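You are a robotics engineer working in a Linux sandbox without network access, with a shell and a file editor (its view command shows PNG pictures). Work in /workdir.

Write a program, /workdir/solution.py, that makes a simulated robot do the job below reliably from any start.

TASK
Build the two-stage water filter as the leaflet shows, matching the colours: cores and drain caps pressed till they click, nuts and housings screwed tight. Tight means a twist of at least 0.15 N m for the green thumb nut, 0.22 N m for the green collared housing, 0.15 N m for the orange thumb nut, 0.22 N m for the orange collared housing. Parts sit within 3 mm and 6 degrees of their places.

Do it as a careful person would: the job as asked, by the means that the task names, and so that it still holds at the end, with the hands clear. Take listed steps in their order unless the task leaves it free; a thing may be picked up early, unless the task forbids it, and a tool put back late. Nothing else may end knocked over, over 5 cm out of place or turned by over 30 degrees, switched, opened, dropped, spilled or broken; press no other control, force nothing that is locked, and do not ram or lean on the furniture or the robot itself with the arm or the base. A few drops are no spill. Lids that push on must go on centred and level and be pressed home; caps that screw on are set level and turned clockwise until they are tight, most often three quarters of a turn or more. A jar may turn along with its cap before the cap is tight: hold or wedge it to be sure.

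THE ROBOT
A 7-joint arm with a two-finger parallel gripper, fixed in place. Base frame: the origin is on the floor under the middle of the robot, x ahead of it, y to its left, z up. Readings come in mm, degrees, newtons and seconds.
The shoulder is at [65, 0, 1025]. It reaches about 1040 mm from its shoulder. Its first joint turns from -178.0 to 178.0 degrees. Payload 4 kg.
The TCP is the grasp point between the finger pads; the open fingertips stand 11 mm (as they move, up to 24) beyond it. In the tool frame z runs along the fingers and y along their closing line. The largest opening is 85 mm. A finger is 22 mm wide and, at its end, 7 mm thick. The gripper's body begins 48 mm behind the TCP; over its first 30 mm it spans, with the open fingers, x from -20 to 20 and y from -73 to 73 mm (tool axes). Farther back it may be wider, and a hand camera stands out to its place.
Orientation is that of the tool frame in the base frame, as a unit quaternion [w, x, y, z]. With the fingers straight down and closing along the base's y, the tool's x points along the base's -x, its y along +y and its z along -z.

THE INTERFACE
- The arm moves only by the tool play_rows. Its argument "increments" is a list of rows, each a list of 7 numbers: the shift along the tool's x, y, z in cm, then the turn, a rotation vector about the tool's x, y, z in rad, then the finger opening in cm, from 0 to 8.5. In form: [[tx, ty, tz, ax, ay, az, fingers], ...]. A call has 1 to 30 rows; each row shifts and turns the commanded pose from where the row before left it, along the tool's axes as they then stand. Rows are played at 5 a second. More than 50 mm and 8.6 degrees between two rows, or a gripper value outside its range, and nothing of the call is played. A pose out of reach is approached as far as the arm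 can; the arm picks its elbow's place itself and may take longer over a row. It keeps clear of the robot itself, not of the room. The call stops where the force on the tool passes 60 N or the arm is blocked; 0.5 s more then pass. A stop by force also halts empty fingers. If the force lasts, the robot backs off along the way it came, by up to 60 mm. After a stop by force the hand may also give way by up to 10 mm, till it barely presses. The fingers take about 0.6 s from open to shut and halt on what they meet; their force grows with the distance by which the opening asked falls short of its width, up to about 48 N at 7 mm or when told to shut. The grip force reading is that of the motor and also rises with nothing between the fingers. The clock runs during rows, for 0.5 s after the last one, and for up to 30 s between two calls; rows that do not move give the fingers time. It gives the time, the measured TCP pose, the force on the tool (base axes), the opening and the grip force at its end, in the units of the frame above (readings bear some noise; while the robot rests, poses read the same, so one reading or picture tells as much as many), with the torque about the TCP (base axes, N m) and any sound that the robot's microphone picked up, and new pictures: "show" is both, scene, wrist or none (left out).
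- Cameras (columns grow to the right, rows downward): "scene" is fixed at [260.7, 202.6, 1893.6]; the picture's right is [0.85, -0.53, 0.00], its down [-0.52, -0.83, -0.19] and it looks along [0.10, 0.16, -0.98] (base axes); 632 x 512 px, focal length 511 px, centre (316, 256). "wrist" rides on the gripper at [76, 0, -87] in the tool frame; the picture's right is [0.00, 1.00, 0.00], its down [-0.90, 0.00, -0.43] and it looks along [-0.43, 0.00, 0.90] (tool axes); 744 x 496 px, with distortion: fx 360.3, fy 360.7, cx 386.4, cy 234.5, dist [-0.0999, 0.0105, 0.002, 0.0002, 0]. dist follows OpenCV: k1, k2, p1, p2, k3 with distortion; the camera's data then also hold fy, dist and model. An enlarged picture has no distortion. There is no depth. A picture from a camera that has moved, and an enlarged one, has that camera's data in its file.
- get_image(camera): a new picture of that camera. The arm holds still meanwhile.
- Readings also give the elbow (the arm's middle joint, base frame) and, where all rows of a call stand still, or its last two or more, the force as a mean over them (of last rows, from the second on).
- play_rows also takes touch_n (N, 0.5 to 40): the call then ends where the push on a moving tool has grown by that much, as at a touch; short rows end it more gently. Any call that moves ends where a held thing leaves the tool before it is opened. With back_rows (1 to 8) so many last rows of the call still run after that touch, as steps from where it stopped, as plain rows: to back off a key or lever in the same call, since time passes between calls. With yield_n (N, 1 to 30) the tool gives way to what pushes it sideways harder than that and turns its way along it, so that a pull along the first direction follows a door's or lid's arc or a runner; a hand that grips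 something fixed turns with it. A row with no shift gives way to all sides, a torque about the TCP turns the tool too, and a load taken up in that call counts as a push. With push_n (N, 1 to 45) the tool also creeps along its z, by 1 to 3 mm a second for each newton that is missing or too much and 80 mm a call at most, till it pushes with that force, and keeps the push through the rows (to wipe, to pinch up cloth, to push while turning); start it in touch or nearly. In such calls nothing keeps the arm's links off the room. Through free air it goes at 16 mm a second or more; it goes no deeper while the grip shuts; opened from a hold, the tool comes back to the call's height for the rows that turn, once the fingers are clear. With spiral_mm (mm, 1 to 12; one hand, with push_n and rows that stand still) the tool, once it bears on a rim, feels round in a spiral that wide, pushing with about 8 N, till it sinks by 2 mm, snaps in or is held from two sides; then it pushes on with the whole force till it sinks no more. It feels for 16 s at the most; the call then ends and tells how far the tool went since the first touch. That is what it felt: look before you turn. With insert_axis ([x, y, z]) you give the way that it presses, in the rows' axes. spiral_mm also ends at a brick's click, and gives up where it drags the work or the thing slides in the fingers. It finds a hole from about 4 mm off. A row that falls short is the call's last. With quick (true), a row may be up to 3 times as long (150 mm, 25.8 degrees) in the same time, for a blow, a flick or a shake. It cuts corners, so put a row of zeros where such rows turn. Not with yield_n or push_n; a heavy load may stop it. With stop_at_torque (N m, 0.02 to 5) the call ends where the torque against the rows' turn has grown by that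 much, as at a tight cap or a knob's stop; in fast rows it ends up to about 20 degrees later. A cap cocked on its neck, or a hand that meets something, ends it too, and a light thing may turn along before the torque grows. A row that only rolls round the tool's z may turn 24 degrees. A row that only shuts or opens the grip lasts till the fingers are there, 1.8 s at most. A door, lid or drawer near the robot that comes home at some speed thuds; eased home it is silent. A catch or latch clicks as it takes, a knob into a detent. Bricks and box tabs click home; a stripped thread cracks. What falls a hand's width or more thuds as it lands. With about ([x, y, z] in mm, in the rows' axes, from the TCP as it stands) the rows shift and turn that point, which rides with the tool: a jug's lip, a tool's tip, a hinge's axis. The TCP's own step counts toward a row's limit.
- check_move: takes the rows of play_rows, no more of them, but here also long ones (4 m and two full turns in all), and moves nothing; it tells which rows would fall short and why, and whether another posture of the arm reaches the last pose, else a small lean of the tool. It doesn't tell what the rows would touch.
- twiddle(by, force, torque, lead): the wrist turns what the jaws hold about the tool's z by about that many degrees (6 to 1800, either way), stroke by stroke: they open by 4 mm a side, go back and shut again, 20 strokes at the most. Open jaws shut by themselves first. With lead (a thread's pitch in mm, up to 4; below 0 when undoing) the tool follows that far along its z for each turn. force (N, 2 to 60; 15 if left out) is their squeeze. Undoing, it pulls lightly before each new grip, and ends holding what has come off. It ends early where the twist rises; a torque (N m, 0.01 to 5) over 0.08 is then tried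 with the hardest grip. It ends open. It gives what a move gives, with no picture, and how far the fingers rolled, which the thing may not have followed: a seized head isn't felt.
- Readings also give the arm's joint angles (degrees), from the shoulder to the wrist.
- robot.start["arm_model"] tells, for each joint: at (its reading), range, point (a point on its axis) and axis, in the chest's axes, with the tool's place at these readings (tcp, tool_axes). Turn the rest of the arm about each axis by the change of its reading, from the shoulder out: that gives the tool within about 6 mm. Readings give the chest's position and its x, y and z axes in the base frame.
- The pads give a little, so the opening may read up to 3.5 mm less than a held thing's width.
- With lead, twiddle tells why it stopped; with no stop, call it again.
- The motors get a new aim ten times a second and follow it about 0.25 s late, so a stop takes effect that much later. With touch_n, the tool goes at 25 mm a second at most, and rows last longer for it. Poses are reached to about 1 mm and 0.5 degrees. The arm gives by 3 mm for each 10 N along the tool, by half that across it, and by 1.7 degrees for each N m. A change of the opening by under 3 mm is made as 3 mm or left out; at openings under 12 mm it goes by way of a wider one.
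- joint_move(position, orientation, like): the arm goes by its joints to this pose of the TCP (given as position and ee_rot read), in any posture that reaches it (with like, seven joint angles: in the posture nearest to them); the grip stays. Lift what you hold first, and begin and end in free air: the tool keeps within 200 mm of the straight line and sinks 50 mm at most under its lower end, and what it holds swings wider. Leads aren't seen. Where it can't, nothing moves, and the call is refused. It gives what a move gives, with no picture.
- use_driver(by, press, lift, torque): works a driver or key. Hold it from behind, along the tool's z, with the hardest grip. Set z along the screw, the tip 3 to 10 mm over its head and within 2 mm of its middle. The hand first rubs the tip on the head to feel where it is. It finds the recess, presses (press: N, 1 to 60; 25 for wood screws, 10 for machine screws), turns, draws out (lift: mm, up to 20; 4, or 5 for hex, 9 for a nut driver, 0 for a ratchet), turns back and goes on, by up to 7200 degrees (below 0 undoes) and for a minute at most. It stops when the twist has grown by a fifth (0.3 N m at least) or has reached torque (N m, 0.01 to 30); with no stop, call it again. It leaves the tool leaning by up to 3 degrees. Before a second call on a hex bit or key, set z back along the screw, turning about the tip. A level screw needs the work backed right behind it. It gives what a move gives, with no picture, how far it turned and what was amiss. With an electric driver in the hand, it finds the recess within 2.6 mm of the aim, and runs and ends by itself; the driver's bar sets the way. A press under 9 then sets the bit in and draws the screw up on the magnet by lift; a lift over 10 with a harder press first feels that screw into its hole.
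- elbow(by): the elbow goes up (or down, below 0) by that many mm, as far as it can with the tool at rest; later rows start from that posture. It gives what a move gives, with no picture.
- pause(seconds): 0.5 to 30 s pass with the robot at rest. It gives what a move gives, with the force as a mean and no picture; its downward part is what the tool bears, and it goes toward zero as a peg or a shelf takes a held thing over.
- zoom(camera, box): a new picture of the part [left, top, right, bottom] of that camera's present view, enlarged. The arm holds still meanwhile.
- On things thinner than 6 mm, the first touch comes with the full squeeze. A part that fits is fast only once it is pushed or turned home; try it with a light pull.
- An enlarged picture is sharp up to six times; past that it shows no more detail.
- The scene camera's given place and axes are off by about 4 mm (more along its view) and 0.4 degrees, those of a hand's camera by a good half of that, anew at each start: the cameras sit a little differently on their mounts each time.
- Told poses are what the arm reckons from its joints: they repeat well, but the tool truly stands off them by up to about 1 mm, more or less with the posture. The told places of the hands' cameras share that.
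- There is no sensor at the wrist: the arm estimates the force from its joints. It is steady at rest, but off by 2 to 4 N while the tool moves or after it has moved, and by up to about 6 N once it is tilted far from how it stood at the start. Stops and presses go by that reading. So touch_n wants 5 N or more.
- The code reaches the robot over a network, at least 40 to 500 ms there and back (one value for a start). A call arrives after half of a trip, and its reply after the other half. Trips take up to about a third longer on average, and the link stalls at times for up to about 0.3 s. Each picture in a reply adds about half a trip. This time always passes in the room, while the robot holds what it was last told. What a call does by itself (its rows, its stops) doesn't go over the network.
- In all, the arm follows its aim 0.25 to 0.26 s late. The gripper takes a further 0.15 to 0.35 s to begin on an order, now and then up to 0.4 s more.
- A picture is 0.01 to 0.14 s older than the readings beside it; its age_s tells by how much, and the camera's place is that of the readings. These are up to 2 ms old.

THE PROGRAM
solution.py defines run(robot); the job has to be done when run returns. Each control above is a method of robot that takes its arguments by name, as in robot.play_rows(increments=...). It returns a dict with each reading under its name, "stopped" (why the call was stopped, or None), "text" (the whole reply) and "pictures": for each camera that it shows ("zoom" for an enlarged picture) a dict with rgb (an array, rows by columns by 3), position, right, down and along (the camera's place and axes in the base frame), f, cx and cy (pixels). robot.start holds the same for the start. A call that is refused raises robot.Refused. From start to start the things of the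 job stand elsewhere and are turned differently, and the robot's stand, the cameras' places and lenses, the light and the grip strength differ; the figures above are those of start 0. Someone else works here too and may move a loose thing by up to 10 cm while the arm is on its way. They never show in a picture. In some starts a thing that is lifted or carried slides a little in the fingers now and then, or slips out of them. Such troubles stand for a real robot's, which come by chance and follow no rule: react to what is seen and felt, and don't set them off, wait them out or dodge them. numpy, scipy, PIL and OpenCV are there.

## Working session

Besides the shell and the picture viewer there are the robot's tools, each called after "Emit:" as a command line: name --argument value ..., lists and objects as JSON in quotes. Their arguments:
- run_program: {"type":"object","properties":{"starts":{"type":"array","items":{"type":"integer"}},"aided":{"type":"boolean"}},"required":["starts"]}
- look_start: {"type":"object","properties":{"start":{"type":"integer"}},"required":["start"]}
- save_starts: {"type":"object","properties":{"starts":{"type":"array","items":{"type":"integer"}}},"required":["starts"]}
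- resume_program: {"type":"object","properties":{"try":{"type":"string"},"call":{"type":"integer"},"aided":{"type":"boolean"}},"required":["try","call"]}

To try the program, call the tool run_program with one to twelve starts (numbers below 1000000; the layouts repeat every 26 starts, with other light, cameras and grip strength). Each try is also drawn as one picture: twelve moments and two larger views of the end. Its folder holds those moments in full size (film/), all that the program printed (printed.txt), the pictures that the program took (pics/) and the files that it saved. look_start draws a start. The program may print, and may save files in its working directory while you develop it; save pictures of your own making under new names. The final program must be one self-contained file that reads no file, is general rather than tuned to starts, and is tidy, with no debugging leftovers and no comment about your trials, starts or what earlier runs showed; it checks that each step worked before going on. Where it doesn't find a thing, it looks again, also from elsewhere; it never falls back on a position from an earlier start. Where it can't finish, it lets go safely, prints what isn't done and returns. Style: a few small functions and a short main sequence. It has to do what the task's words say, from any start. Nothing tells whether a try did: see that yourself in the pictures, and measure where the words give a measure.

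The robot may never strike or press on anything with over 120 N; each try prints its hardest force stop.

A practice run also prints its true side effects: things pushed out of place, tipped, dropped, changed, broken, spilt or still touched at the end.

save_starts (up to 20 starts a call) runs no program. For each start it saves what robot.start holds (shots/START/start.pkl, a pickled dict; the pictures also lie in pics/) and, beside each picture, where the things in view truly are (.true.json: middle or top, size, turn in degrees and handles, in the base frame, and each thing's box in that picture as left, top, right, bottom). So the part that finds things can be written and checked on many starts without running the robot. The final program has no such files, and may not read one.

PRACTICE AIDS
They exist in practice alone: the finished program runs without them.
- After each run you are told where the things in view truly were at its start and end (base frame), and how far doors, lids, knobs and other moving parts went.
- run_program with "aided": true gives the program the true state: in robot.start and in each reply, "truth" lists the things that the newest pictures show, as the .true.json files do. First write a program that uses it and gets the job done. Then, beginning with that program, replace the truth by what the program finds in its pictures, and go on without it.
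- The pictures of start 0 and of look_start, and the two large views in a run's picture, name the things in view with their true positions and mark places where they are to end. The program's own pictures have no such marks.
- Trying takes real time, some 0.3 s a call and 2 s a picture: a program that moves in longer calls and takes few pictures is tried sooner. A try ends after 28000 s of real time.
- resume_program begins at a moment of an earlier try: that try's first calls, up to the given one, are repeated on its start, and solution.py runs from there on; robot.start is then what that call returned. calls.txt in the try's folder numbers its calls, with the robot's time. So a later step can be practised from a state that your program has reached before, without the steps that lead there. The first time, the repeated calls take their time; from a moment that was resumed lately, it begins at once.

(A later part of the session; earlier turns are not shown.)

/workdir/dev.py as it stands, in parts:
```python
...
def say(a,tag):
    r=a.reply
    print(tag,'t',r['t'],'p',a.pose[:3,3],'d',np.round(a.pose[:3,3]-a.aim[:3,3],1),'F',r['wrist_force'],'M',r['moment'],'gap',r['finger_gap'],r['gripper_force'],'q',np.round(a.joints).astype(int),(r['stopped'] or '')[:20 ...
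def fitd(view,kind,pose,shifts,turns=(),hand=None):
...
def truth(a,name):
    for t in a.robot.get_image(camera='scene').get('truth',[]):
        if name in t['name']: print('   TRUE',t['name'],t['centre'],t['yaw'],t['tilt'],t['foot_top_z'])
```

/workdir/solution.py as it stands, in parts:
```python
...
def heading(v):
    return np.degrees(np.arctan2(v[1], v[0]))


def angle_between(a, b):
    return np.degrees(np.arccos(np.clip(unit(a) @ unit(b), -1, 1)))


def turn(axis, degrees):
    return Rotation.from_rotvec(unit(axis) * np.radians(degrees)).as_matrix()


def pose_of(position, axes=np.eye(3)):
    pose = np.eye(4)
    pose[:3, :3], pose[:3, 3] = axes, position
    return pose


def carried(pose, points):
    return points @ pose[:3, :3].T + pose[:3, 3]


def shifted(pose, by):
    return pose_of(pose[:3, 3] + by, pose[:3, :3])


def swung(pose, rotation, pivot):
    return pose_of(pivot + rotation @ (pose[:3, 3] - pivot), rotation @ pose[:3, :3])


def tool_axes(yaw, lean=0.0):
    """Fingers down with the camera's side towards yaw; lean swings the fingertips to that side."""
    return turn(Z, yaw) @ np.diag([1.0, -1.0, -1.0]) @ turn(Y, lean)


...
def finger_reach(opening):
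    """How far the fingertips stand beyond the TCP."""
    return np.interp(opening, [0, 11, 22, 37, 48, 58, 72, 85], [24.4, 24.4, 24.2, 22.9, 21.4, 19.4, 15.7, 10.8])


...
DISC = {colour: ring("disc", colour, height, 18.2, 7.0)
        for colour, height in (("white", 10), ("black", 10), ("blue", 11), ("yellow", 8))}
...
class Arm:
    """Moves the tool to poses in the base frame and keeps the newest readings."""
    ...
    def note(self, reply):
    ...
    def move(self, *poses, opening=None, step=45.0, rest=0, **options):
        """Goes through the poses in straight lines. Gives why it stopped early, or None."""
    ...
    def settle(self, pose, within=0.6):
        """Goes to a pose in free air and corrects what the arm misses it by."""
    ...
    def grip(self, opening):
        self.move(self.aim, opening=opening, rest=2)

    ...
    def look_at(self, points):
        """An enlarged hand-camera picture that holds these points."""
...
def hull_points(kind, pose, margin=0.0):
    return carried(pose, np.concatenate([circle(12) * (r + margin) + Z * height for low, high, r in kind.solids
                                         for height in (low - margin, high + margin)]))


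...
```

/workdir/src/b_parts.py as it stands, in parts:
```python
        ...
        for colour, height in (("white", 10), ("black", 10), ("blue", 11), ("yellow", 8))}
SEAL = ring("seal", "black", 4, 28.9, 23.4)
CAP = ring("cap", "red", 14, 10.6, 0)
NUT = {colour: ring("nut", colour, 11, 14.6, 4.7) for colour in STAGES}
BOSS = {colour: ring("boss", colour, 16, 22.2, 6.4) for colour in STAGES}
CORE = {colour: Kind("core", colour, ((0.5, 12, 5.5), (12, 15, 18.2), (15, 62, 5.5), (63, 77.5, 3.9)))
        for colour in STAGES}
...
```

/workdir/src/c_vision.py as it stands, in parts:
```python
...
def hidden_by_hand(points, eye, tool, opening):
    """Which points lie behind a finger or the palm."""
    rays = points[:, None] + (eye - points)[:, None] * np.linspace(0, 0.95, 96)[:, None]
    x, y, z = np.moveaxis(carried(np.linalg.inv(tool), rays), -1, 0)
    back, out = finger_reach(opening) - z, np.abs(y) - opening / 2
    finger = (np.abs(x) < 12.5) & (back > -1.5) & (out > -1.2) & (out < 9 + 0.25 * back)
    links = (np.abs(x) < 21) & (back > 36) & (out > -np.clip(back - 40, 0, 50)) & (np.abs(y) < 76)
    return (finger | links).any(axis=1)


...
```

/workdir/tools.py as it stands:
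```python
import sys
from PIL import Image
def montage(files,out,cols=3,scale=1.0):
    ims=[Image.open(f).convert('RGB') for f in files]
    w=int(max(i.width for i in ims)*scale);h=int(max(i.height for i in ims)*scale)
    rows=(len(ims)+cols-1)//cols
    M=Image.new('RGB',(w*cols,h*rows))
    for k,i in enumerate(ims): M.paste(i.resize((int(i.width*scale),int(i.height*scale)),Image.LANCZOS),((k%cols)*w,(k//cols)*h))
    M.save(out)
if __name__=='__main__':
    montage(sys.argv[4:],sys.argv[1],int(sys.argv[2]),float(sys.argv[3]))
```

View /tmp/a.png

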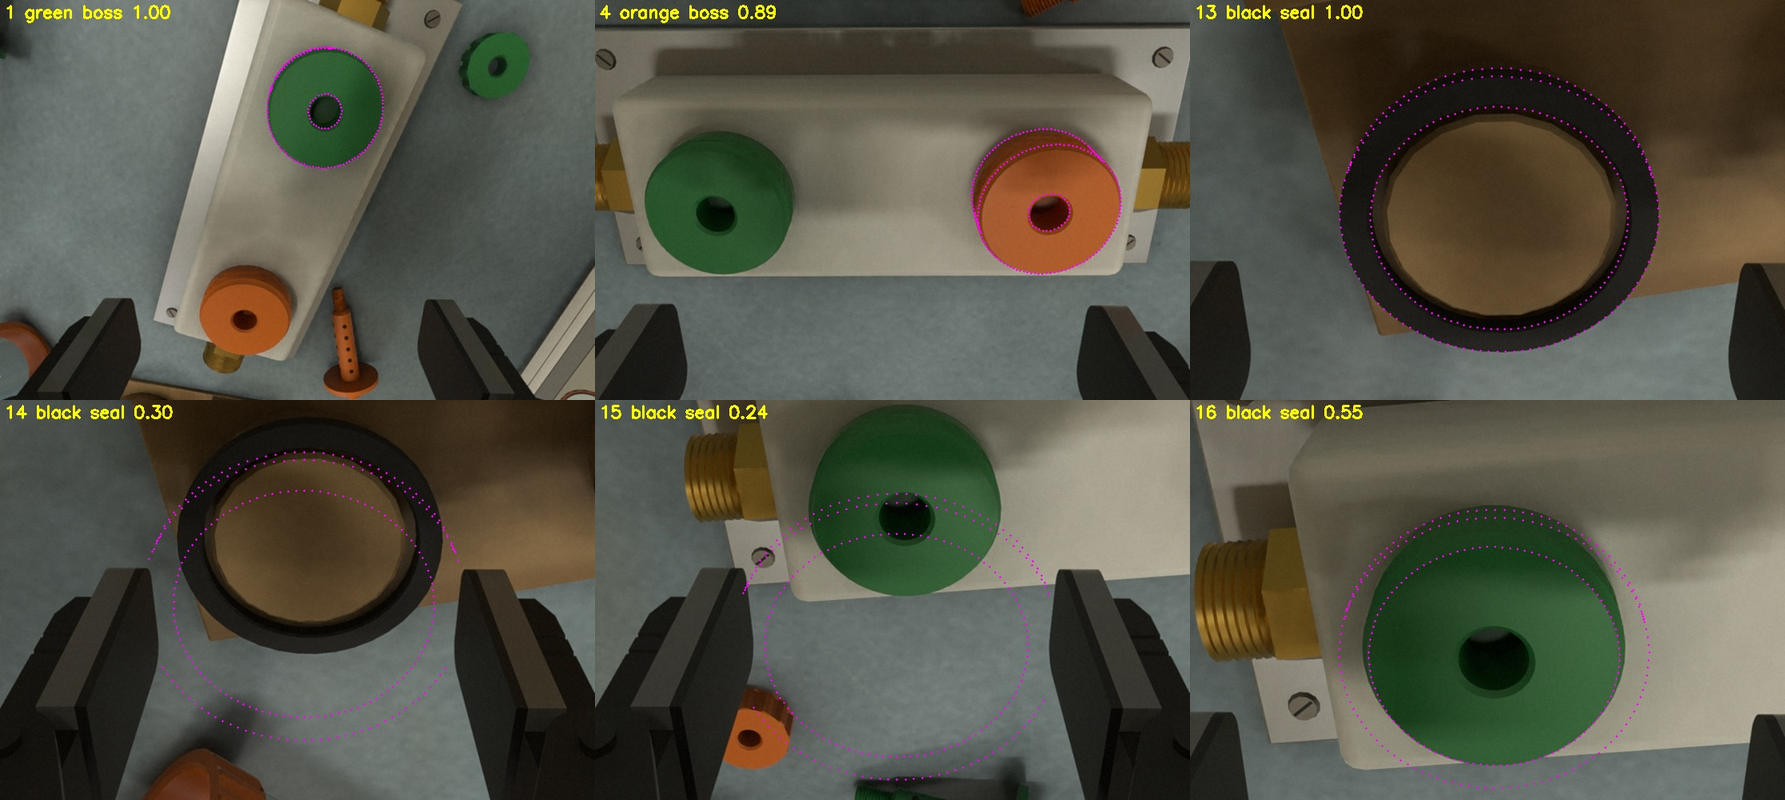

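```bash
cd /workdir; sed -i 's/ring("boss", colour, 16, 22.2, 6.4)/ring("boss", colour, 16, 22.5, 6.4)/; s/ring("seal", "black", 4, 28.9, 23.4)/ring("seal", "black", 4, 29.1, 23.6)/' src/b_parts.py
sed -i "s/,\[ (k,v) for k,v in r.items() if k not in.*$/,[ (k,v) for k,v in r.items() if k not in ('t','position','ee_rot','wrist_force','moment','finger_gap','gripper_force','joint angles','elbow','chest position','chest axes','stopped','text','pictures','truth','mean force','arm_model') and 'joints allow' not in k and 'stopped in' not in k])/; s/(r\['stopped'\] or '')\[:200\]/(r['stopped'] or '').replace('the force on the tool changed by as much as was asked; the commanded pose now lies on the row\\\\x27s line, as far along as the tool got','TOUCH')[:300]/" dev.py
cat > expbase.py <<'E'
B={'green':np.array([448.18,451.37,800]),'orange':np.array([522.95,376.1,800])}
def start(robot):
    np.set_printoptions(suppress=True,linewidth=200)
    if 'wrist' not in robot.start['pictures']: robot.start['pictures'].update(robot.get_image(camera='wrist')['pictures'])
    a=Arm(robot)
    a.mount=pose_of([1.91,-.32,-1.4],Rotation.from_rotvec(np.radians([-.41,.124,-.018])).as_matrix())
    return a
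def inhand(a,kind,held,tilt=3):
    R=a.pose[:3,:3]
    p,s=fitd(a.look_at(hull_points(kind,a.pose@held,6)),kind,a.pose@held,[2*R[:,0],.5*R[:,1],2*R[:,2]],[tilt*R[:,1],.7*R[:,0],.7*R[:,2]][:3 if kind.form in('core','housing') else 2],hand=a.hand)
    h=np.linalg.inv(a.pose)@p; print('      in hand',np.round(h[:3,3],2),np.round(h[:3,2],3),'was',np.round(held[:3,3],2),np.round(held[:3,2],3))
    return h
def upright(a,held,base):
    p=a.pose@held; ax=np.cross(p[:3,2],Z)
    T=swung(a.pose,turn(ax,angle_between(p[:3,2],Z)) if np.linalg.norm(ax)>1e-6 else np.eye(3),p[:3,3])
    return shifted(T,base-p[:3,3])
def lying(pos,hd,tilt): return pose_of(pos,turn(Z,hd)@turn(Y,tilt))
E
cat > exp.py <<'E'
def run(robot):
    a=start(robot)
    a.move(pose_of([400,400,950],tool_axes(160)))
    a.move(pose_of([500,300,900],tool_axes(40)))
    print(a.note(robot.elbow(by=200))['text'])
    for pos,c,gs in (([605,243,758],'green',(55,)),([677,185,758],'orange',(53,))):
        R=tool_axes(40)
        a.move(pose_of(np.array(pos)+[0,0,120],R),opening=75); a.settle(pose_of(np.array(pos)+[0,0,45],R))
        p,s=fitd(a.look_at(hull_points(SEAL,pose_of(pos),6)),SEAL,pose_of(pos),[3*X,3*Y,.3*Z],hand=a.hand)
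        a.settle(pose_of(p[:3,3]+Z*(19.4-1.0),R)); say(a,'at seal')
        for g in gs:
            a.grip(g); say(a,'grip')
        held=np.linalg.inv(a.pose)@p
        a.move(shifted(a.aim,Z*30),step=10,rest=2); say(a,'lift')
        held=inhand(a,SEAL,held)
        a.move(shifted(a.aim,Z*50)); a.move(pose_of(B[c]+Z*60,R),rest=2); say(a,'over')
        held=inhand(a,SEAL,held)
        T=shifted(a.pose,B[c]-(a.pose@held)[:3,3])
        a.settle(shifted(T,Z*4)); say(a,'above')
        a.move(shifted(T,-Z*19),step=2,touch_n=7); say(a,'down')
        a.grip(68); a.move(shifted(a.aim,Z*50),rest=2)
        fitd(a.look_at(hull_points(SEAL,pose_of(B[c]-16*Z),6)),SEAL,pose_of(B[c]-16*Z),[2*X,2*Y,2*Z],hand=a.hand)
        truth(a,'seal')
        a.move(shifted(a.aim,Z*30))
    # core
    K=CORE['green']; p=lying([360,305,761],125,103)
    mid=carried(p,Z*36)
    R=tool_axes(125)
    a.move(pose_of([*mid[:2],880],R),opening=40); a.settle(pose_of(mid+Z*60,R))
    p,s=fitd(a.look_at(hull_points(K,p,6)),K,p,[3*X,3*Y,1*Z],[4*Z,1*p[:3,1]],hand=a.hand)
    hd=heading(p[:3,2]); R=tool_axes(hd,-22); g=carried(p,Z*36)
    T=pose_of(g-R[:,2]*18,R); print('lowest',carried(T,np.array([[11,0,24.4],[-11,0,24.4]])))
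    a.move(shifted(T,Z*30),opening=28); a.settle(T); say(a,'at core')
    a.grip(0); say(a,'grip'); held=np.linalg.inv(a.pose)@p
    a.move(shifted(a.aim,Z*40),step=10,rest=2); held=inhand(a,K,held)
    a.move(shifted(a.aim,Z*100))
    for f in (.25,.5,.75,1):
        a.move(pose_of(T[:3,3]*(1-f)+f*(B['green']+Z*30)+Z*(140-50*f),tool_axes(hd-20*f,-22+103*f))); say(a,'turn')
    a.settle(upright(a,held,B['green']+Z*30)); held=inhand(a,K,held)
    fitd(a.look_at(hull_points(BOSS['green'],pose_of(B['green']-16*Z),6)),BOSS['green'],pose_of(B['green']-16*Z),[2*X,2*Y,.3*Z],hand=a.hand)
    T=upright(a,held,B['green'])
    a.settle(shifted(T,Z*3)); say(a,'above')
    a.move(shifted(T,-Z*14),step=2,touch_n=8); say(a,'down'); print('depth',T[2,3]-a.pose[2,3])
    a.grip(35); say(a,'open'); a.move(shifted(a.aim,-a.aim[:3,2]*50)); 
    fitd(a.look_at(hull_points(K,pose_of(B['green']-12*Z),6)),K,pose_of(B['green']-9*Z),[1*X,1*Y,3*Z],[3*X,3*Y],hand=a.hand)
    truth(a,'green core')
    a.move(shifted(a.aim,Z*80)); a.move(pose_of(B['green']+Z*130,tool_axes(90)),opening=22); say(a,'top')
E
cat src/*.py dev.py expbase.py exp.py > solution.py
```

```text
(no output)
```

Emit:
run_program --starts '[0]' --aided true

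```text
start 0: the program ran to its end; ended at 94 s after 72 calls; force stops 0; side effects: none; picture: runs/007_start0/film.png
truly, at the start (base frame, mm): housing seal middle [605.0, 243.0, 760.0], turned -39.0 degrees; white felt pad middle [243.0, 544.0, 745.0], turned 120.0 degrees; black carbon disc middle [223.0, 736.0, 745.0], turned -144.0 degrees; white felt pad middle [219.0, 644.0, 745.0], turned 17.0 degrees; black carbon disc middle [186.0, 502.0, 745.0], turned 137.0 degrees; white felt pad middle [255.0, 398.0, 745.0], turned -39.0 degrees; housing seal middle [677.0, 185.0, 760.0], turned -39.0 degrees; yellow strainer disc middle [70.0, 609.0, 744.0], turned -139.0 degrees; blue softener ring middle [88.0, 697.0, 746.0], turned 117.0 degrees; blue softener ring middle [319.0, 726.0, 746.0], turned -118.0 degrees; blue softener ring middle [390.0, 567.0, 746.0], turned -130.0 degrees; yellow strainer disc middle [427.0, 620.0, 744.0], turned -119.0 degrees; green core tube middle [338.0, 336.0, 752.0], turned 160.0 degrees; green thumb nut middle [471.0, 536.0, 745.0], turned -48.0 degrees; green collared housing middle [787.0, 122.0, 768.0], turned -3.0 degrees; red drain cap middle [768.0, 353.0, 747.0], turned -109.0 degrees
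truly, at the end (base frame, mm): housing seal middle [606.0, 242.0, 760.0], turned -38.0 degrees; white felt pad middle [243.0, 544.0, 745.0], turned 120.0 degrees; black carbon disc middle [223.0, 736.0, 745.0], turned -144.0 degrees; white felt pad middle [219.0, 644.0, 745.0], turned 17.0 degrees; black carbon disc middle [186.0, 502.0, 745.0], turned 137.0 degrees; white felt pad middle [255.0, 398.0, 745.0], turned -39.0 degrees; housing seal middle [677.0, 184.0, 760.0], turned -38.0 degrees; yellow strainer disc middle [70.0, 609.0, 744.0], turned -139.0 degrees; blue softener ring middle [88.0, 697.0, 746.0], turned 117.0 degrees; blue softener ring middle [319.0, 726.0, 746.0], turned -118.0 degrees; blue softener ring middle [390.0, 567.0, 746.0], turned -130.0 degrees; yellow strainer disc middle [427.0, 620.0, 744.0], turned -119.0 degrees; green core tube middle [447.0, 451.0, 828.0], turned -86.0 degrees; green thumb nut middle [471.0, 536.0, 745.0], turned -48.0 degrees; green collared housing middle [787.0, 122.0, 768.0], turned -3.0 degrees; red drain cap middle [768.0, 353.0, 747.0], turned -109.0 degrees
using seal [606.0, 242.0, 760.0] -38.0 0 [758.0, 762.0]
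   TRUE housing seal [677.0, 184.0, 760.0] -38.0 0 [758.0, 762.0]
   fit 9 green core [360.23 305.99 763.71] [-0.556  0.799 -0.23 ] moved [0.23 0.99 2.71] share 0.95 0.12s
lowest [[335.74912477 341.13864252 745.35614851]
 [347.4055466  324.39922611 753.59749357]]
at core t 66.9 p [336.6 340.4 771.9] d [ 0.2  0.1 -0.2] F [0.1, -0.7, -1.8] M [0.04, -0.16, -0.02] gap 28.3 0.0 q [71 46 11 99 16 47 50]  []
grip t 68.5 p [336.6 340.4 772.1] d [ 0.2  0.1 -0. ] F [0.3, -0.5, -1.5] M [0.04, -0.14, -0.06] gap 12.0 47.5 q [71 46 11 99 16 47 50]  []
   fit 10 green core [361.1  306.92 800.04] [-0.56   0.811 -0.17 ] moved [ 0.77  0.63 -3.86] share 0.94 0.05s
      in hand [-34.01   0.67  27.02] [ 0.977  0.005 -0.213] was [-35.53  -0.32  23.46] [ 0.988  0.001 -0.152]
turn t 73.3 p [364.1 368.2 914. ] d [-0.2  0.2 -0.1] F [-1.7, 0.6, -1.3] M [-0.1, -0.43, 0.03] gap 12.0 47.8 q [50 29  3 94 -6 56 76]  []
turn t 74.8 p [391.6 396.6 916.3] d [-0.7  0.8  0.2] F [-1.2, 0.7, 0.9] M [-0.31, -0.22, 0.13] gap 12.0 48.1 q [ 28  33  -8  96 -32  51 101]  []
turn t 76.3 p [418.9 424.3 918.7] d [-1.3  0.7  0.7] F [-2.1, 1.5, 3.6] M [-0.65, -0.51, 0.04] gap 12.0 47.8 q [  8  45 -23  98 -54  50 126]  []
turn t 78.1 p [447.7 452.1 920.5] d [-0.5  0.7  0.5] F [-1.7, 3.4, 4.9] M [-1.06, -0.38, 0.11] gap 12.0 47.6 q [ -2  64 -34  96 -70  55 149]  []
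   fit 11 green core [447.81 451.59 831.81] [ 0.005 -0.012  1.   ] moved [-0.05 -0.25  1.9 ] share 0.94 0.06s
      in hand [-32.19   0.56  26.4 ] [ 0.975  0.002 -0.221] was [-34.01   0.67  27.02] [ 0.977  0.005 -0.213]
   fit 12 green boss [448.18 451.37 784.  ] [0. 0. 1.] moved [0. 0. 0.] share 0.00 0.02s
above t 83.5 p [452.4 433.4 839.9] d [ 0.   0.2 -0.3] F [-1.5, 1.9, 4.2] M [-0.8, -0.37, 0.17] gap 12.0 48.0 q [ -2  71 -31  94 -67  54 153]  []
down t 86.2 p [452.1 433.3 829.4] d [0. 0. 0.] F [-3.8, 1.9, 5.8] M [-0.93, -0.38, -0.08] gap 12.0 48.1 q [ -2  72 -31  93 -67  54 154] stopped in row 9: TOUCH []
depth 7.827533206384828
open t 87.8 p [452.3 433.  828.9] d [ 0.2 -0.3 -0.5] F [-3.7, 2.2, 4.8] M [-1.04, -0.4, -0.11] gap 35.1 0.1 q [ -2  73 -31  93 -67  54 154]  []
   fit 13 green core [447.97 450.55 790.03] [ 0.006 -0.015  1.   ] moved [-0.21 -0.82 -0.97] share 0.95 0.10s
   TRUE green core tube [447.0, 451.0, 828.0] -86.0 0 [789.0, 867.0]
top t 93.9 p [448.8 450.8 928.7] d [ 0.6 -0.6 -1.3] F [-1.4, 0.2, 0.4] M [0.06, -0.33, -0.07] gap 22.4 0.0 q [ 60  45  24  63 -17  76  52]  []
```

```bash
cd /workdir; R=runs/007_start0; head -45 $R/printed.txt | cut -c1-200; python3 tools.py /tmp/a.png 3 0.8 $R/fit_002.jpg $R/fit_006.jpg $R/fit_009.jpg $R/fit_010.jpg $R/fit_011.jpg $R/fit_013.jpg
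```

```text
t: 7.1
position: [499.9, 300.2, 900.7]
ee_rot: [0.001, 0.94, 0.342, 0.0]
wrist_force: [-0.2, 0.6, -1.0]
moment: [-0.06, -0.12, -0.02]
finger_gap: 85.1
gripper_force: 0.1
joint angles: [47.0, 38.2, 22.0, 81.5, -14.9, 63.1, 17.5]
elbow: [242.9, 188.1, 1354.0]
out of reach, approached as far as the arm can: row 1
chest position: [-0.1, 0.1, 1024.9]
chest axes: [[1.0, 0.0, 0.0], [0.0, 1.0, 0.0], [0.0, 0.0, 1.0]]
   fit 1 black seal [606.12 242.53 757.96] [0. 0. 1.] moved [ 1.12 -0.47 -0.04] share 1.00 0.10s
at seal t 13.3 p [606.2 242.4 776.4] d [ 0.1 -0.1  0. ] F [-1.1, 0.5, -1.2] M [-0.18, -0.22, 0.08] gap 75.2 0.0 q [ 33  55  19  72 -19  56  29]  []
grip t 14.9 p [606.2 242.4 776.3] d [ 0.1 -0.1 -0.1] F [-1.0, 0.5, -1.4] M [-0.16, -0.2, 0.09] gap 56.8 5.3 q [ 33  55  19  72 -19  56  29]  []
lift t 16.0 p [606.3 242.4 805.3] d [0. 0. 0.] F [-0.9, 0.1, -0.8] M [0.06, -0.27, -0.02] gap 55.3 0.1 q [ 33  53  19  71 -18  59  28] stopped in row 3: the held thing left the tool; the commanded pos
   fit 2 black seal [608.34 243.91 786.28] [0.047 0.039 0.998] moved [ 2.05  1.36 -0.68] share 0.27 0.06s
      in hand [ 2.48  0.09 19.03] [ 0.064  0.003 -0.998] was [ 0.03 -0.19 18.34] [-0.001  0.002 -1.   ]
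over t 19.5 p [447.7 450.8 860. ] d [-0.5 -0.6  0. ] F [-0.9, -0.1, -0.7] M [0.12, -0.29, -0.01] gap 55.3 0.0 q [ 59  49  20  69 -16  66   1]  []
   fit 3 black seal [446.9  449.56 845.9 ] [0.069 0.059 0.996] moved [-2.76 -2.73  4.94] share 0.24 0.07s
      in hand [-1.4   0.41 14.1 ] [ 0.09   0.001 -0.996] was [ 2.48  0.09 19.03] [ 0.064  0.003 -0.998]
above t 21.2 p [449.1 452.4 818. ] d [ 0.1 -0.2 -0.1] F [-0.7, -0.1, -0.1] M [-0.03, -0.24, 0.03] gap 55.3 0.0 q [ 58  52  19  70 -17  60   2]  []
down t 24.2 p [449.  452.6 803.8] d [0. 0. 0.] F [-1.1, -0.4, 0.1] M [-0.06, -0.07, 0.08] gap 55.3 0.4 q [ 59  53  20  71 -18  59   3] stopped in row 11: TOUCH []
   fit 4 black seal [442.51 446.94 784.47] [0. 0. 1.] moved [-5.67 -4.43  0.47] share 0.55 0.08s
   TRUE housing seal [606.0, 242.0, 760.0] -38.0 0 [758.0, 762.0]
   TRUE housing seal [677.0, 185.0, 760.0] -39.0 0 [758.0, 762.0]
   fit 5 black seal [677.56 184.55 758.15] [0. 0. 1.] moved [ 0.56 -0.45  0.15] share 1.00 0.07s
at seal t 38.5 p [677.7 184.7 776.7] d [0.1 0.2 0.1] F [0.0, 0.4, 0.4] M [-0.02, -0.21, 0.04] gap 75.2 0.2 q [ 24  61  19  57 -18  64  34]  []
grip t 40.7 p [677.7 184.7 776.7] d [0.1 0.2 0.1] F [0.0, 0.4, 0.5] M [-0.01, -0.22, 0.04] gap 56.8 18.3 q [ 24  61  19  57 -18  64  34]  []
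lift t 41.7 p [678.8 184.7 797.4] d [0. 0. 0.] F [-1.2, -0.6, 0.2] M [0.07, -0.29, 0.02] gap 52.4 0.1 q [ 24  60  19  56 -18  66  33] stopped in row 3: the held thing left the tool; the commanded pose
   fit 6 black seal [679.27 183.3  778.86] [0.051 0.046 0.998] moved [ 0.56 -1.23  0.01] share 0.36 0.07s
      in hand [-0.53  1.46 18.53] [ 0.068 -0.007 -0.998] was [-0.17  0.16 18.55] [-0.002 -0.007 -1.   ]
over t 45.2 p [522.1 376.2 860.7] d [-0.9  0.1  0.7] F [-0.4, 0.1, -1.2] M [-0.04, -0.3, -0.07] gap 52.4 0.1 q [ 49  49  20  68 -16  66  12]  []
   fit 7 black seal [521.54 373.4  844.34] [0.051 0.051 0.997] moved [-1.04 -1.37  2.18] share 0.15 0.07s
      in hand [-2.21  1.83 16.36] [ 0.07  -0.009 -0.997] was [-0.53  1.46 18.53] [ 0.068 -0.007 -0.998]
above t 49.0 p [523.1 378.7 820.5] d [-0.4 -0.2  0.1] F [-0.7, 1.0, -0.9] M [-0.05, -0.2, 0.01] gap 52.4 0.0 q [ 48  52  19  70 -17  61  12]  []
down t 52.1 p [523.5 378.9 804.8] d [0. 0. 0.] F [-1.5, -0.8, 0.1] M [0.08, -0.36, -0.02] gap 52.4 0.2 q [ 48  53  18  70 -17  59  12] stopped in row 12: TOUCH []
   fit 8 black seal [517.27 371.5  783.82] [0. 0. 1.] moved [-5.68 -4.6  -0.18] share 0.56 0.09s
   TRUE housing seal [606.0, 242.0, 760.0] -38.0 0 [758.0, 762.0]
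   TRUE housing seal [677.0, 184.0, 760.0] -38.0 0 [758.0, 762.0]
   fit 9 green core [360.23 305.99 763.71] [-0.556  0.799 -0.23 ] moved [0.23 0.99 2.71] share 0.95 0.12s
lowest [[335.74912477 341.13864252 745.35614851]
 [347.4055466  324.39922611 753.59749357]]
at core t 66.9 p [336.6 340.4 771.9] d [ 0.2  0.1 -0.2] F [0.1, -0.7, -1.8] M [0.04, -0.16, -0.02] gap 28.3 0.0 q [71 46 11 99 16 47 50]  []
grip t 68.5 p [336.6 340.4 772.1] d [ 0.2  0.1 -0. ] F [0.3, -0.5, -1.5] M [0.04, -0.14, -0.06] gap 12.0 47.5 q [71 46 11 99 16 47 50]  []
```

View /tmp/a.png

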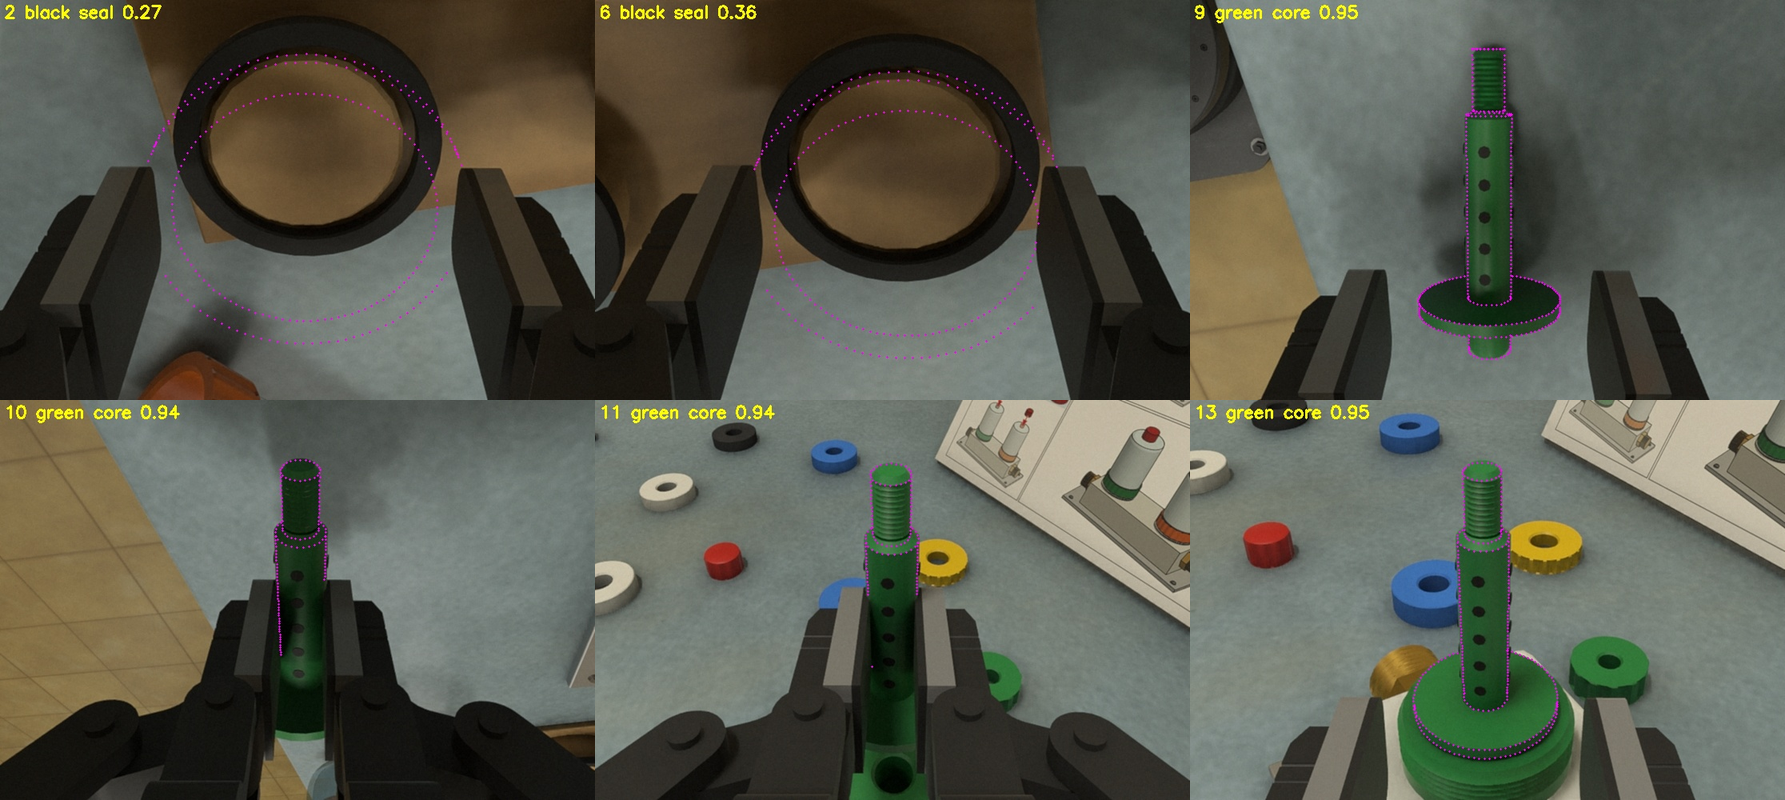

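```bash
cd /workdir; python3 - <<'E'
import re
s=open('src/c_vision.py').read()
s=s.replace("""    links = (np.abs(x) < 21) & (back > 36) & (out > -np.clip(back - 40, 0, 50)) & (np.abs(y) < 76)
    return (finger | links).any(axis=1)""","""    slit = np.interp(z, [-70, finger_reach(opening) - 42], [5, opening / 2 - 1]) * (z > -46)
    links = (np.abs(x) < 21) & (back > 36) & (np.abs(y) >= slit) & (np.abs(y) < 76)
    return (finger | links).any(axis=1)""")
open('src/c_vision.py','w').write(s)
E
cat > exp.py <<'E'
def pick(a,K,pos,yaw,tipz,op,grip,lean=0):
    R=tool_axes(yaw,lean); pos=np.array(pos,float)
    a.move(shifted(a.aim,Z*(930-a.aim[2,3])));a.move(pose_of([*pos[:2],900],R),opening=op); a.settle(pose_of(pos+[0,0,50],R))
    p,s=fitd(a.look_at(hull_points(K,pose_of(pos),6)),K,pose_of(pos),[3*X,3*Y,.2*Z],hand=a.hand)
    a.settle(pose_of(p[:3,3]+Z*(finger_reach(2*K.radius)+tipz),R))
    a.grip(grip); say(a,'grip')
    held=np.linalg.inv(a.pose)@p
    a.move(shifted(a.aim,Z*30),step=10,rest=2); say(a,'lift')
    return inhand(a,K,held)
def run(robot):
    a=start(robot)
    R=a.aim[:3,:3]
    a.settle(pose_of(B['green']+Z*75,R)); 
    K=CORE['green']
    fitd(a.look_at(hull_points(K,pose_of(B['green']-12*Z),6)),K,pose_of(B['green']-11*Z),[1*X,1*Y,1*Z],[1*X,1*Y],hand=a.hand)
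    a.move(pose_of(B['green']+Z*34,R),opening=16)
    a.move(pose_of(B['green']+Z*20,R),step=2,touch_n=7); say(a,'on flange')
    for f in (10,20,30,40):
        a.move(a.aim,rest=8,push_n=f); say(a,f'push {f}'); a.aim=a.pose
    print(a.reply['text'])
    a.move(shifted(a.aim,Z*20)); a.move(shifted(a.aim,Z*90)); truth(a,'green core')
    for pos,c,tz,g in (([605,243,758],'green',-4,48),([677,185,758],'orange',-2.5,0)):
        held=pick(a,SEAL,pos,40,tz,75,g)
        a.move(shifted(a.aim,Z*110)); a.move(pose_of(B[c]+Z*120,tool_axes(135 if c=='green' else 45)),rest=2); say(a,'over')
        held=inhand(a,SEAL,held)
        T=upright(a,held,B[c])
        if c=='green':
            a.settle(shifted(T,Z*30))
        a.settle(shifted(T,Z*8)); say(a,'above')
        a.move(shifted(T,-Z*19),step=2,touch_n=7); say(a,'down')
        a.grip(68); a.move(shifted(a.aim,Z*50),rest=2)
        fitd(a.look_at(hull_points(SEAL,pose_of(B[c]-16*Z),6)),SEAL,pose_of(B[c]-16*Z),[2*X,2*Y,2*Z],hand=a.hand)
        truth(a,'seal')
    z=3
    for col,pos in (('white',[255,398,740]),('black',[186,502,740]),('white',[243,544,740])):
        K=DISC[col]
        held=pick(a,K,pos,60,1.5,50,0)
        a.move(shifted(a.aim,Z*130)); a.move(pose_of(B['green']+Z*120,tool_axes(45)),rest=2); say(a,'over')
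        held=inhand(a,K,held)
        T=upright(a,held,B['green'])
        a.settle(shifted(T,Z*70)); say(a,'above')
        a.move(shifted(T,Z*(z-4)),step=4,touch_n=8); say(a,'down'); print('base at',(a.pose@held)[:3,3]-B['green'])
        a.grip(48); a.move(shifted(a.aim,Z*70),rest=2)
        fitd(a.look_at(hull_points(K,pose_of(B['green']+z*Z),16)),K,pose_of(B['green']+z*Z),[1*X,1*Y,2*Z],hand=a.hand)
        truth(a,col); z+=10
E
cat src/*.py dev.py expbase.py exp.py > solution.py; tail -2 runs/007_start0/calls.txt
```

```text
71 90.5 s play_rows
72 93.9 s play_rows
```

Emit:
resume_program --try "runs/007_start0" --call 72 --aided true

```text
start 0: the program ran to its end; ended at 249 s after 118 calls; force stops 0; side effects: none; picture: runs/008_start0/film.png
truly, at the start (base frame, mm): housing seal middle [605.0, 243.0, 760.0], turned -39.0 degrees; white felt pad middle [243.0, 544.0, 745.0], turned 120.0 degrees; black carbon disc middle [223.0, 736.0, 745.0], turned -144.0 degrees; white felt pad middle [219.0, 644.0, 745.0], turned 17.0 degrees; black carbon disc middle [186.0, 502.0, 745.0], turned 137.0 degrees; white felt pad middle [255.0, 398.0, 745.0], turned -39.0 degrees; housing seal middle [677.0, 185.0, 760.0], turned -39.0 degrees; yellow strainer disc middle [70.0, 609.0, 744.0], turned -139.0 degrees; blue softener ring middle [88.0, 697.0, 746.0], turned 117.0 degrees; blue softener ring middle [319.0, 726.0, 746.0], turned -118.0 degrees; blue softener ring middle [390.0, 567.0, 746.0], turned -130.0 degrees; yellow strainer disc middle [427.0, 620.0, 744.0], turned -119.0 degrees; green core tube middle [338.0, 336.0, 752.0], turned 160.0 degrees; green thumb nut middle [471.0, 536.0, 745.0], turned -48.0 degrees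; green collared housing middle [787.0, 122.0, 768.0], turned -3.0 degrees; red drain cap middle [768.0, 353.0, 747.0], turned -109.0 degrees
truly, at the end (base frame, mm): housing seal middle [605.0, 242.0, 760.0], turned -37.0 degrees; white felt pad middle [447.0, 451.0, 828.0], turned 107.0 degrees; black carbon disc middle [223.0, 736.0, 745.0], turned -144.0 degrees; white felt pad middle [219.0, 644.0, 745.0], turned 17.0 degrees; black carbon disc middle [447.0, 451.0, 818.0], turned 117.0 degrees; white felt pad middle [447.0, 451.0, 808.0], turned -60.0 degrees; housing seal middle [675.0, 184.0, 760.0], turned -37.0 degrees; yellow strainer disc middle [70.0, 609.0, 744.0], turned -139.0 degrees; blue softener ring middle [88.0, 697.0, 746.0], turned 117.0 degrees; blue softener ring middle [319.0, 726.0, 746.0], turned -118.0 degrees; blue softener ring middle [390.0, 567.0, 746.0], turned -130.0 degrees; yellow strainer disc middle [427.0, 620.0, 744.0], turned -119.0 degrees; green core tube middle [447.0, 451.0, 827.0], turned -85.0 degrees; green thumb nut middle [471.0, 536.0, 745.0], turned -48.0 degrees; green collared housing middle [787.0, 122.0, 768.0], turned -3.0 degrees; red drain cap middle [768.0, 353.0, 747.0], turned -109.0 degrees
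 -0.7] F [-0.7, 0.0, -0.9] M [0.05, -0.24, -0.07] gap 35.1 47.5 q [ 62  46  28  64 -21  75   9]  []
   fit 16 black disc [448.79 450.04 895.64] [ 0.001 -0.004  1.   ] moved [0.38 1.43 1.11] share 0.97 0.04s
      in hand [ 0.8   0.05 23.66] [-0.005 -0.    -1.   ] was [-0.48  0.8  24.77] [ 0.016 -0.    -1.   ]
above t 213.8 p [447.7 450.5 893.8] d [ 0.  -0.4  0.1] F [-0.1, -0.4, -0.3] M [0.02, -0.19, 0.02] gap 35.1 47.2 q [ 62  47  28  66 -21  71  10]  []
down t 217.6 p [448.1 451.4 837. ] d [0.4 0.5 4.3] F [-1.3, -1.0, 5.5] M [-0.08, -0.13, -0.01] gap 35.1 46.9 q [ 62  51  26  70 -22  64  10]  []
base at [ 0.43819388  0.62848896 13.34022115]
   fit 17 black disc [448.75 451.45 815.58] [0. 0. 1.] moved [0.57 0.08 2.58] share 0.94 0.05s
   TRUE black carbon disc [223.0, 736.0, 745.0] -144.0 0 [740.0, 750.0]
   TRUE black carbon disc [447.0, 451.0, 818.0] 117.0 0 [813.0, 823.0]
   fit 18 white disc [244.69 544.49 740.33] [0. 0. 1.] moved [1.69 0.49 0.33] share 0.98 0.06s
grip t 232.1 p [244.6 544.9 766. ] d [-0.1  0.4  1.2] F [-1.1, -0.2, 2.0] M [0.03, -0.13, 0.12] gap 28.3 47.8 q [ 81  54  20  78 -21  51   4]  []
lift t 233.7 p [244.4 544.7 794.7] d [-0.3  0.2 -0.1] F [-0.2, -0.2, -1.8] M [0.07, -0.17, -0.05] gap 28.3 47.1 q [ 82  51  20  78 -20  54   3]  []
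   fit 19 white disc [243.08 544.1  767.05] [-0.017 -0.024  1.   ] moved [-1.41 -0.19 -1.99] share 0.59 0.04s
      in hand [-1.37 -0.63 27.65] [-0.022 -0.011 -1.   ] was [-0.49  0.48 25.66] [ 0.007 -0.008 -1.   ]
over t 238.7 p [448.  451.7 919.4] d [-0.2  0.3 -0.6] F [-0.7, 0.5, -1.1] M [-0.1, -0.25, 0.03] gap 28.3 47.2 q [ 61  46  26  64 -20  74   8]  []
   fit 20 white disc [446.83 451.7  891.79] [-0.023 -0.017  1.   ] moved [0.43 0.36 0.03] share 0.53 0.03s
      in hand [-0.81 -0.58 27.61] [-0.029 -0.013 -0.999] was [-1.37 -0.63 27.65] [-0.022 -0.011 -1.   ]
above t 243.3 p [450.5 451.4 898.1] d [ 0.2 -0.1  0.2] F [0.2, -0.2, -0.8] M [0.05, 0.01, 0.11] gap 28.3 48.1 q [ 60  48  26  63 -20  74   8]  []
down t 245.7 p [449.6 452.9 875.9] d [0. 0. 0.] F [-0.3, 0.1, -0.5] M [0.05, -0.16, 0.1] gap 28.3 47.5 q [ 60  50  25  64 -20  72   9] stopped in row 9: TOUCH []
base at [-0.46849869  1.11314796 48.33503591]
   fit 21 white disc [448.33 451.7  826.45] [0. 0. 1.] moved [0.15 0.33 3.45] share 0.87 0.05s
   TRUE white felt pad [447.0, 451.0, 828.0] 107.0 0 [823.0, 833.0]
   TRUE white felt pad [219.0, 644.0, 745.0] 17.0 0 [740.0, 750.0]
   TRUE white felt pad [447.0, 451.0, 808.0] -60.0 0 [803.0, 813.0]
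```

```bash
cd /workdir; R=runs/008_start0; cat $R/printed.txt | cut -c1-210 | head -72; python3 tools.py /tmp/a.png 3 0.8 $R/fit_011.jpg $R/fit_012.jpg $R/fit_016.jpg $R/fit_017.jpg $R/fit_019.jpg $R/fit_021.jpg
```

```text
   fit 1 green core [447.9  452.81 789.48] [-0.002 -0.015  1.   ] moved [-0.28  1.44  0.48] share 0.87 0.11s
on flange t 101.2 p [447.6 451.7 828.3] d [0. 0. 0.] F [-1.2, -0.6, 0.8] M [0.11, -0.29, 0.1] gap 16.3 0.1 q [ 60  51  23  70 -20  62  54] stopped in row 7: TOUCH []
push 10 t 103.6 p [447.8 451.5 828.1] d [ 0.2 -0.2 -0.2] F [-2.2, -1.5, 9.0] M [0.07, -0.26, 0.1] gap 16.3 0.0 q [ 60  51  22  71 -20  62  54]  []
push 20 t 106.1 p [447.9 451.5 827.8] d [ 0.1  0.  -0.3] F [-3.8, -4.9, 19.4] M [-0.02, -0.18, 0.07] gap 16.7 1.7 q [ 60  51  22  71 -19  62  54]  []
push 30 t 108.5 p [448.1 451.7 827.8] d [0.2 0.2 0. ] F [-6.5, -7.8, 30.0] M [-0.17, -0.13, -0.03] gap 14.8 7.3 q [ 60  51  22  71 -19  62  53]  []
push 40 t 110.9 p [447.9 451.5 826.8] d [-0.2 -0.2 -1. ] F [-11.2, -12.2, 40.0] M [-0.36, 0.02, 0.08] gap 14.4 7.4 q [ 60  51  22  70 -19  62  54]  [('heard', 'snap')]
t: 110.9
position: [447.9, 451.5, 826.8]
ee_rot: [0.001, 0.708, 0.707, 0.002]
wrist_force: [-11.2, -12.2, 40.0]
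mean force: [-10.43, -11.56, 38.72]
moment: [-0.36, 0.02, 0.08]
finger_gap: 14.4
gripper_force: 7.4
joint angles: [60.1, 51.3, 22.0, 70.5, -19.3, 61.6, 53.5]
elbow: [228.9, 283.1, 1285.9]
joints allow a turn about the tool's z of: [250.0, -170.0]
chest position: [-0.8, -0.8, 1024.7]
chest axes: [[1.0, 0.0, 0.0008], [0.0, 1.0, 0.0009], [-0.0008, -0.0009, 1.0]]
heard: snap
   TRUE green core tube [447.0, 451.0, 827.0] -85.0 0 [788.0, 866.0]
   fit 2 black seal [606.42 241.98 758.  ] [0. 0. 1.] moved [ 1.42 -1.02  0.  ] share 1.00 0.08s
grip t 125.8 p [606.7 242.4 773.5] d [0.3 0.4 0.2] F [-1.3, -0.3, -0.9] M [-0.06, -0.45, 0.05] gap 56.4 46.8 q [ 38  57  30  72 -30  59  36]  []
lift t 126.9 p [606.8 241.7 804.2] d [0. 0. 0.] F [-0.4, -1.5, -0.7] M [0.18, -0.04, 0.06] gap 45.6 0.0 q [ 38  55  30  71 -28  62  35] stopped in row 4: the held thing left the tool; the commanded pose is now 
   fit 3 black seal [608.42 242.83 787.49] [0.019 0.019 1.   ] moved [ 1.87  1.57 -1.21] share 0.36 0.06s
      in hand [ 1.97  0.18 16.71] [ 0.027 -0.002 -1.   ] was [-0.47  0.18 15.5 ] [-0.001 -0.003 -1.   ]
over t 133.3 p [447.9 451.3 919.9] d [-0.3 -0.1 -0.1] F [-0.6, -0.8, -1.6] M [0.18, -0.28, 0.03] gap 48.5 0.1 q [54 44 10 64 -7 72 90]  []
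   fit 4 black seal [447.97 451.3  902.4 ] [-0.042  0.034  0.999] moved [ 1.31 -1.58 -0.8 ] share 0.30 0.07s
      in hand [-0.08 -0.02 17.5 ] [ 0.055 -0.002 -0.998] was [ 1.97  0.18 16.71] [ 0.027 -0.002 -1.   ]
above t 136.7 p [448.7 451.1 825.2] d [-0.2  0.3 -0.3] F [-1.3, -0.4, -1.0] M [0.04, -0.26, 0.07] gap 48.5 0.1 q [ 51  50   8  70 -11  60  94]  []
down t 138.9 p [448.9 451.3 817.9] d [0. 0. 0.] F [-1.5, -0.9, 0.1] M [0.02, -0.33, 0.1] gap 48.5 0.3 q [ 51  51   8  70 -11  59  94] stopped in row 8: TOUCH []
   fit 5 black seal [452.78 446.05 781.56] [0. 0. 1.] moved [ 4.6  -5.32 -2.44] share 0.56 0.08s
   TRUE housing seal [605.0, 242.0, 760.0] -37.0 0 [758.0, 762.0]
   TRUE housing seal [675.0, 185.0, 760.0] -38.0 0 [758.0, 762.0]
   fit 6 black seal [676.18 184.79 757.99] [0. 0. 1.] moved [-0.82 -0.21 -0.01] share 1.00 0.08s
grip t 156.7 p [676.4 184.4 775.1] d [0.1 0.2 0. ] F [-1.2, -0.1, -1.5] M [0.07, -0.34, 0.02] gap 56.8 47.7 q [ 28  62  28  58 -27  66  38]  []
lift t 157.8 p [675.7 183.6 804.7] d [0. 0. 0.] F [-0.1, -0.5, -0.4] M [0.08, -0.21, 0.03] gap 27.9 2.9 q [ 28  60  28  57 -26  68  37] stopped in row 4: the held thing left the tool; the commanded pose is now 
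   fit 7 black seal [679.1  186.14 786.4 ] [0.02  0.013 1.   ] moved [ 3.64  2.12 -1.19] share 0.43 0.06s
      in hand [ 4.32  0.21 18.28] [ 0.019  0.003 -1.   ] was [ 0.16 -0.48 17.11] [-0.005  0.002 -1.   ]
over t 161.5 p [522.9 376.7 920.5] d [-0.1  0.6  0.5] F [0.4, 0.2, -0.7] M [0.03, -0.03, -0.08] gap 0.0 33.8 q [ 52  46  28  64 -21  75  19]  []
   fit 8 black seal [527.24 380.96 903.35] [-0.02  -0.019  1.   ] moved [1.08 1.38 1.12] share 0.13 0.06s
      in hand [ 6.06  0.   17.16] [-0.027  0.002 -1.   ] was [ 4.32  0.21 18.28] [ 0.019  0.003 -1.   ]
above t 164.1 p [518.8 372.2 825.2] d [-0.2  0.  -0.1] F [-0.3, 1.1, -0.7] M [0.05, 0.0, -0.06] gap 0.0 34.3 q [ 52  52  27  70 -23  64  21]  []
down t 165.6 p [519.2 373.  824.1] d [0. 0. 0.] F [-0.2, 0.8, -0.1] M [-0.11, -0.08, -0.06] gap 0.0 33.6 q [ 52  53  27  70 -23  64  21] stopped in row 5: TOUCH []
   fit 9 black seal [517.53 371.34 781.94] [0. 0. 1.] moved [-5.42 -4.76 -2.06] share 0.58 0.07s
   TRUE housing seal [605.0, 242.0, 760.0] -37.0 0 [758.0, 762.0]
   TRUE housing seal [675.0, 184.0, 760.0] -37.0 0 [758.0, 762.0]
   fit 10 white disc [256.   397.67 740.51] [0. 0. 1.] moved [ 1.   -0.33  0.51] share 1.00 0.06s
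grip t 180.8 p [256.5 397.8 765.9] d [0.5 0.1 0.9] F [-0.7, -0.5, 1.9] M [0.05, -0.35, -0.01] gap 27.9 46.0 q [ 75  42  18 107 -22  34  16]  []
lift t 182.4 p [256.1 398.  794.6] d [ 0.1  0.3 -0.4] F [-1.4, -0.9, 0.1] M [0.23, -0.51, -0.11] gap 27.9 46.4 q [ 78  39  21 107 -22  38  16]  []
   fit 11 white disc [254.62 397.5  768.3 ] [0.019 0.043 0.999] moved [-0.98 -0.37 -0.91] share 0.59 0.04s
      in hand [-1.21 -0.87 26.3 ] [ 0.048 -0.011 -0.999] was [-0.4  -0.21 25.39] [ 0.001 -0.006 -1.   ]
over t 186.1 p [448.4 451.3 919.8] d [ 0.2 -0.1 -0.2] F [-1.4, -0.1, -1.1] M [0.05, -0.15, -0.08] gap 27.9 45.8 q [ 62  46  29  64 -21  75   9]  []
   fit 12 white disc [447.15 451.79 893.52] [-0.018 -0.007  1.   ] moved [0.26 0.63 0.02] share 0.53 0.04s
      in hand [-0.58 -1.13 26.28] [-0.016 -0.012 -1.   ] was [-1.21 -0.87 26.3 ] [ 0.048 -0.011 -0.999]
above t 187.6 p [449.8 451.4 896.3] d [-0.1  0.3  0. ] F [-1.5, 0.2, -0.4] M [0.01, -0.27, 0.12] gap 27.9 46.0 q [ 61  48  28  64 -22  73  10]  []
down t 189.8 p [449.4 452.2 875.7] d [0. 0. 0.] F [-2.9, -0.4, 1.0] M [0.21, -0.24, 0.01] gap 27.9 46.2 q [ 61  49  27  66 -22  71  10] stopped in row 8: TOUCH []
base at [-0.60488624  1.19278916 49.4554001 ]
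   fit 13 white disc [448.45 451.25 805.9 ] [0. 0. 1.] moved [ 0.27 -0.12  2.9 ] share 0.84 0.06s
   TRUE white felt pad [243.0, 544.0, 745.0] 120.0 0 [740.0, 750.0]
   TRUE white felt pad [219.0, 644.0, 745.0] 17.0 0 [740.0, 750.0]
   TRUE white felt pad [447.0, 451.0, 808.0] -60.0 0 [803.0, 813.0]
   fit 14 black disc [187.49 501.8  740.4 ] [0. 0. 1.] moved [ 1.49 -0.2   0.4 ] share 1.00 0.06s
grip t 203.7 p [187.5 501.8 765. ] d [0.  0.  0.1] F [-0.9, -0.1, -1.6] M [0.04, -0.33, -0.01] gap 35.1 47.6 q [ 88  48  20  92 -22  44   1]  []
lift t 205.3 p [187.5 501.8 794.9] d [0. 0. 0.] F [-0.9, 0.2, -0.5] M [0.1, -0.22, -0.06] gap 35.1 47.4 q [ 88  46  21  91 -20  48   0]  []
   fit 15 black disc [187.99 500.89 770.13] [0.006 0.017 1.   ] moved [ 0.46 -0.93 -0.17] share 0.93 0.04s
      in hand [-0.48  0.8  24.77] [ 0.016 -0.    -1.   ] was [ 0.08 -0.07 24.6 ] [-0.004  0.002 -1.   ]
over t 209.2 p [448.3 449.5 919.3] d [ 0.1 -1.9 -0.7] F [-0.7, 0.0, -0.9] M [0.05, -0.24, -0.07] gap 35.1 47.5 q [ 62  46  28  64 -21  75   9]  []
   fit 16 black disc [448.79 450.04 895.64] [ 0.001 -0.004  1.   ] moved [0.38 1.43 1.11] share 0.97 0.04s
      in hand [ 0.8   0.05 23.66] [-0.005 -0.    -1.   ] was [-0.48  0.8  24.77] [ 0.016 -0.    -1.   ]
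above t 213.8 p [447.7 450.5 893.8] d [ 0.  -0.4  0.1] F [-0.1, -0.4, -0.3] M [0.02, -0.19, 0.02] gap 35.1 47.2 q [ 62  47  28  66 -21  71  10]  []
down t 217.6 p [448.1 451.4 837. ] d [0.4 0.5 4.3] F [-1.3, -1.0, 5.5] M [-0.08, -0.13, -0.01] gap 35.1 46.9 q [ 62  51  26  70 -22  64  10]  []
```

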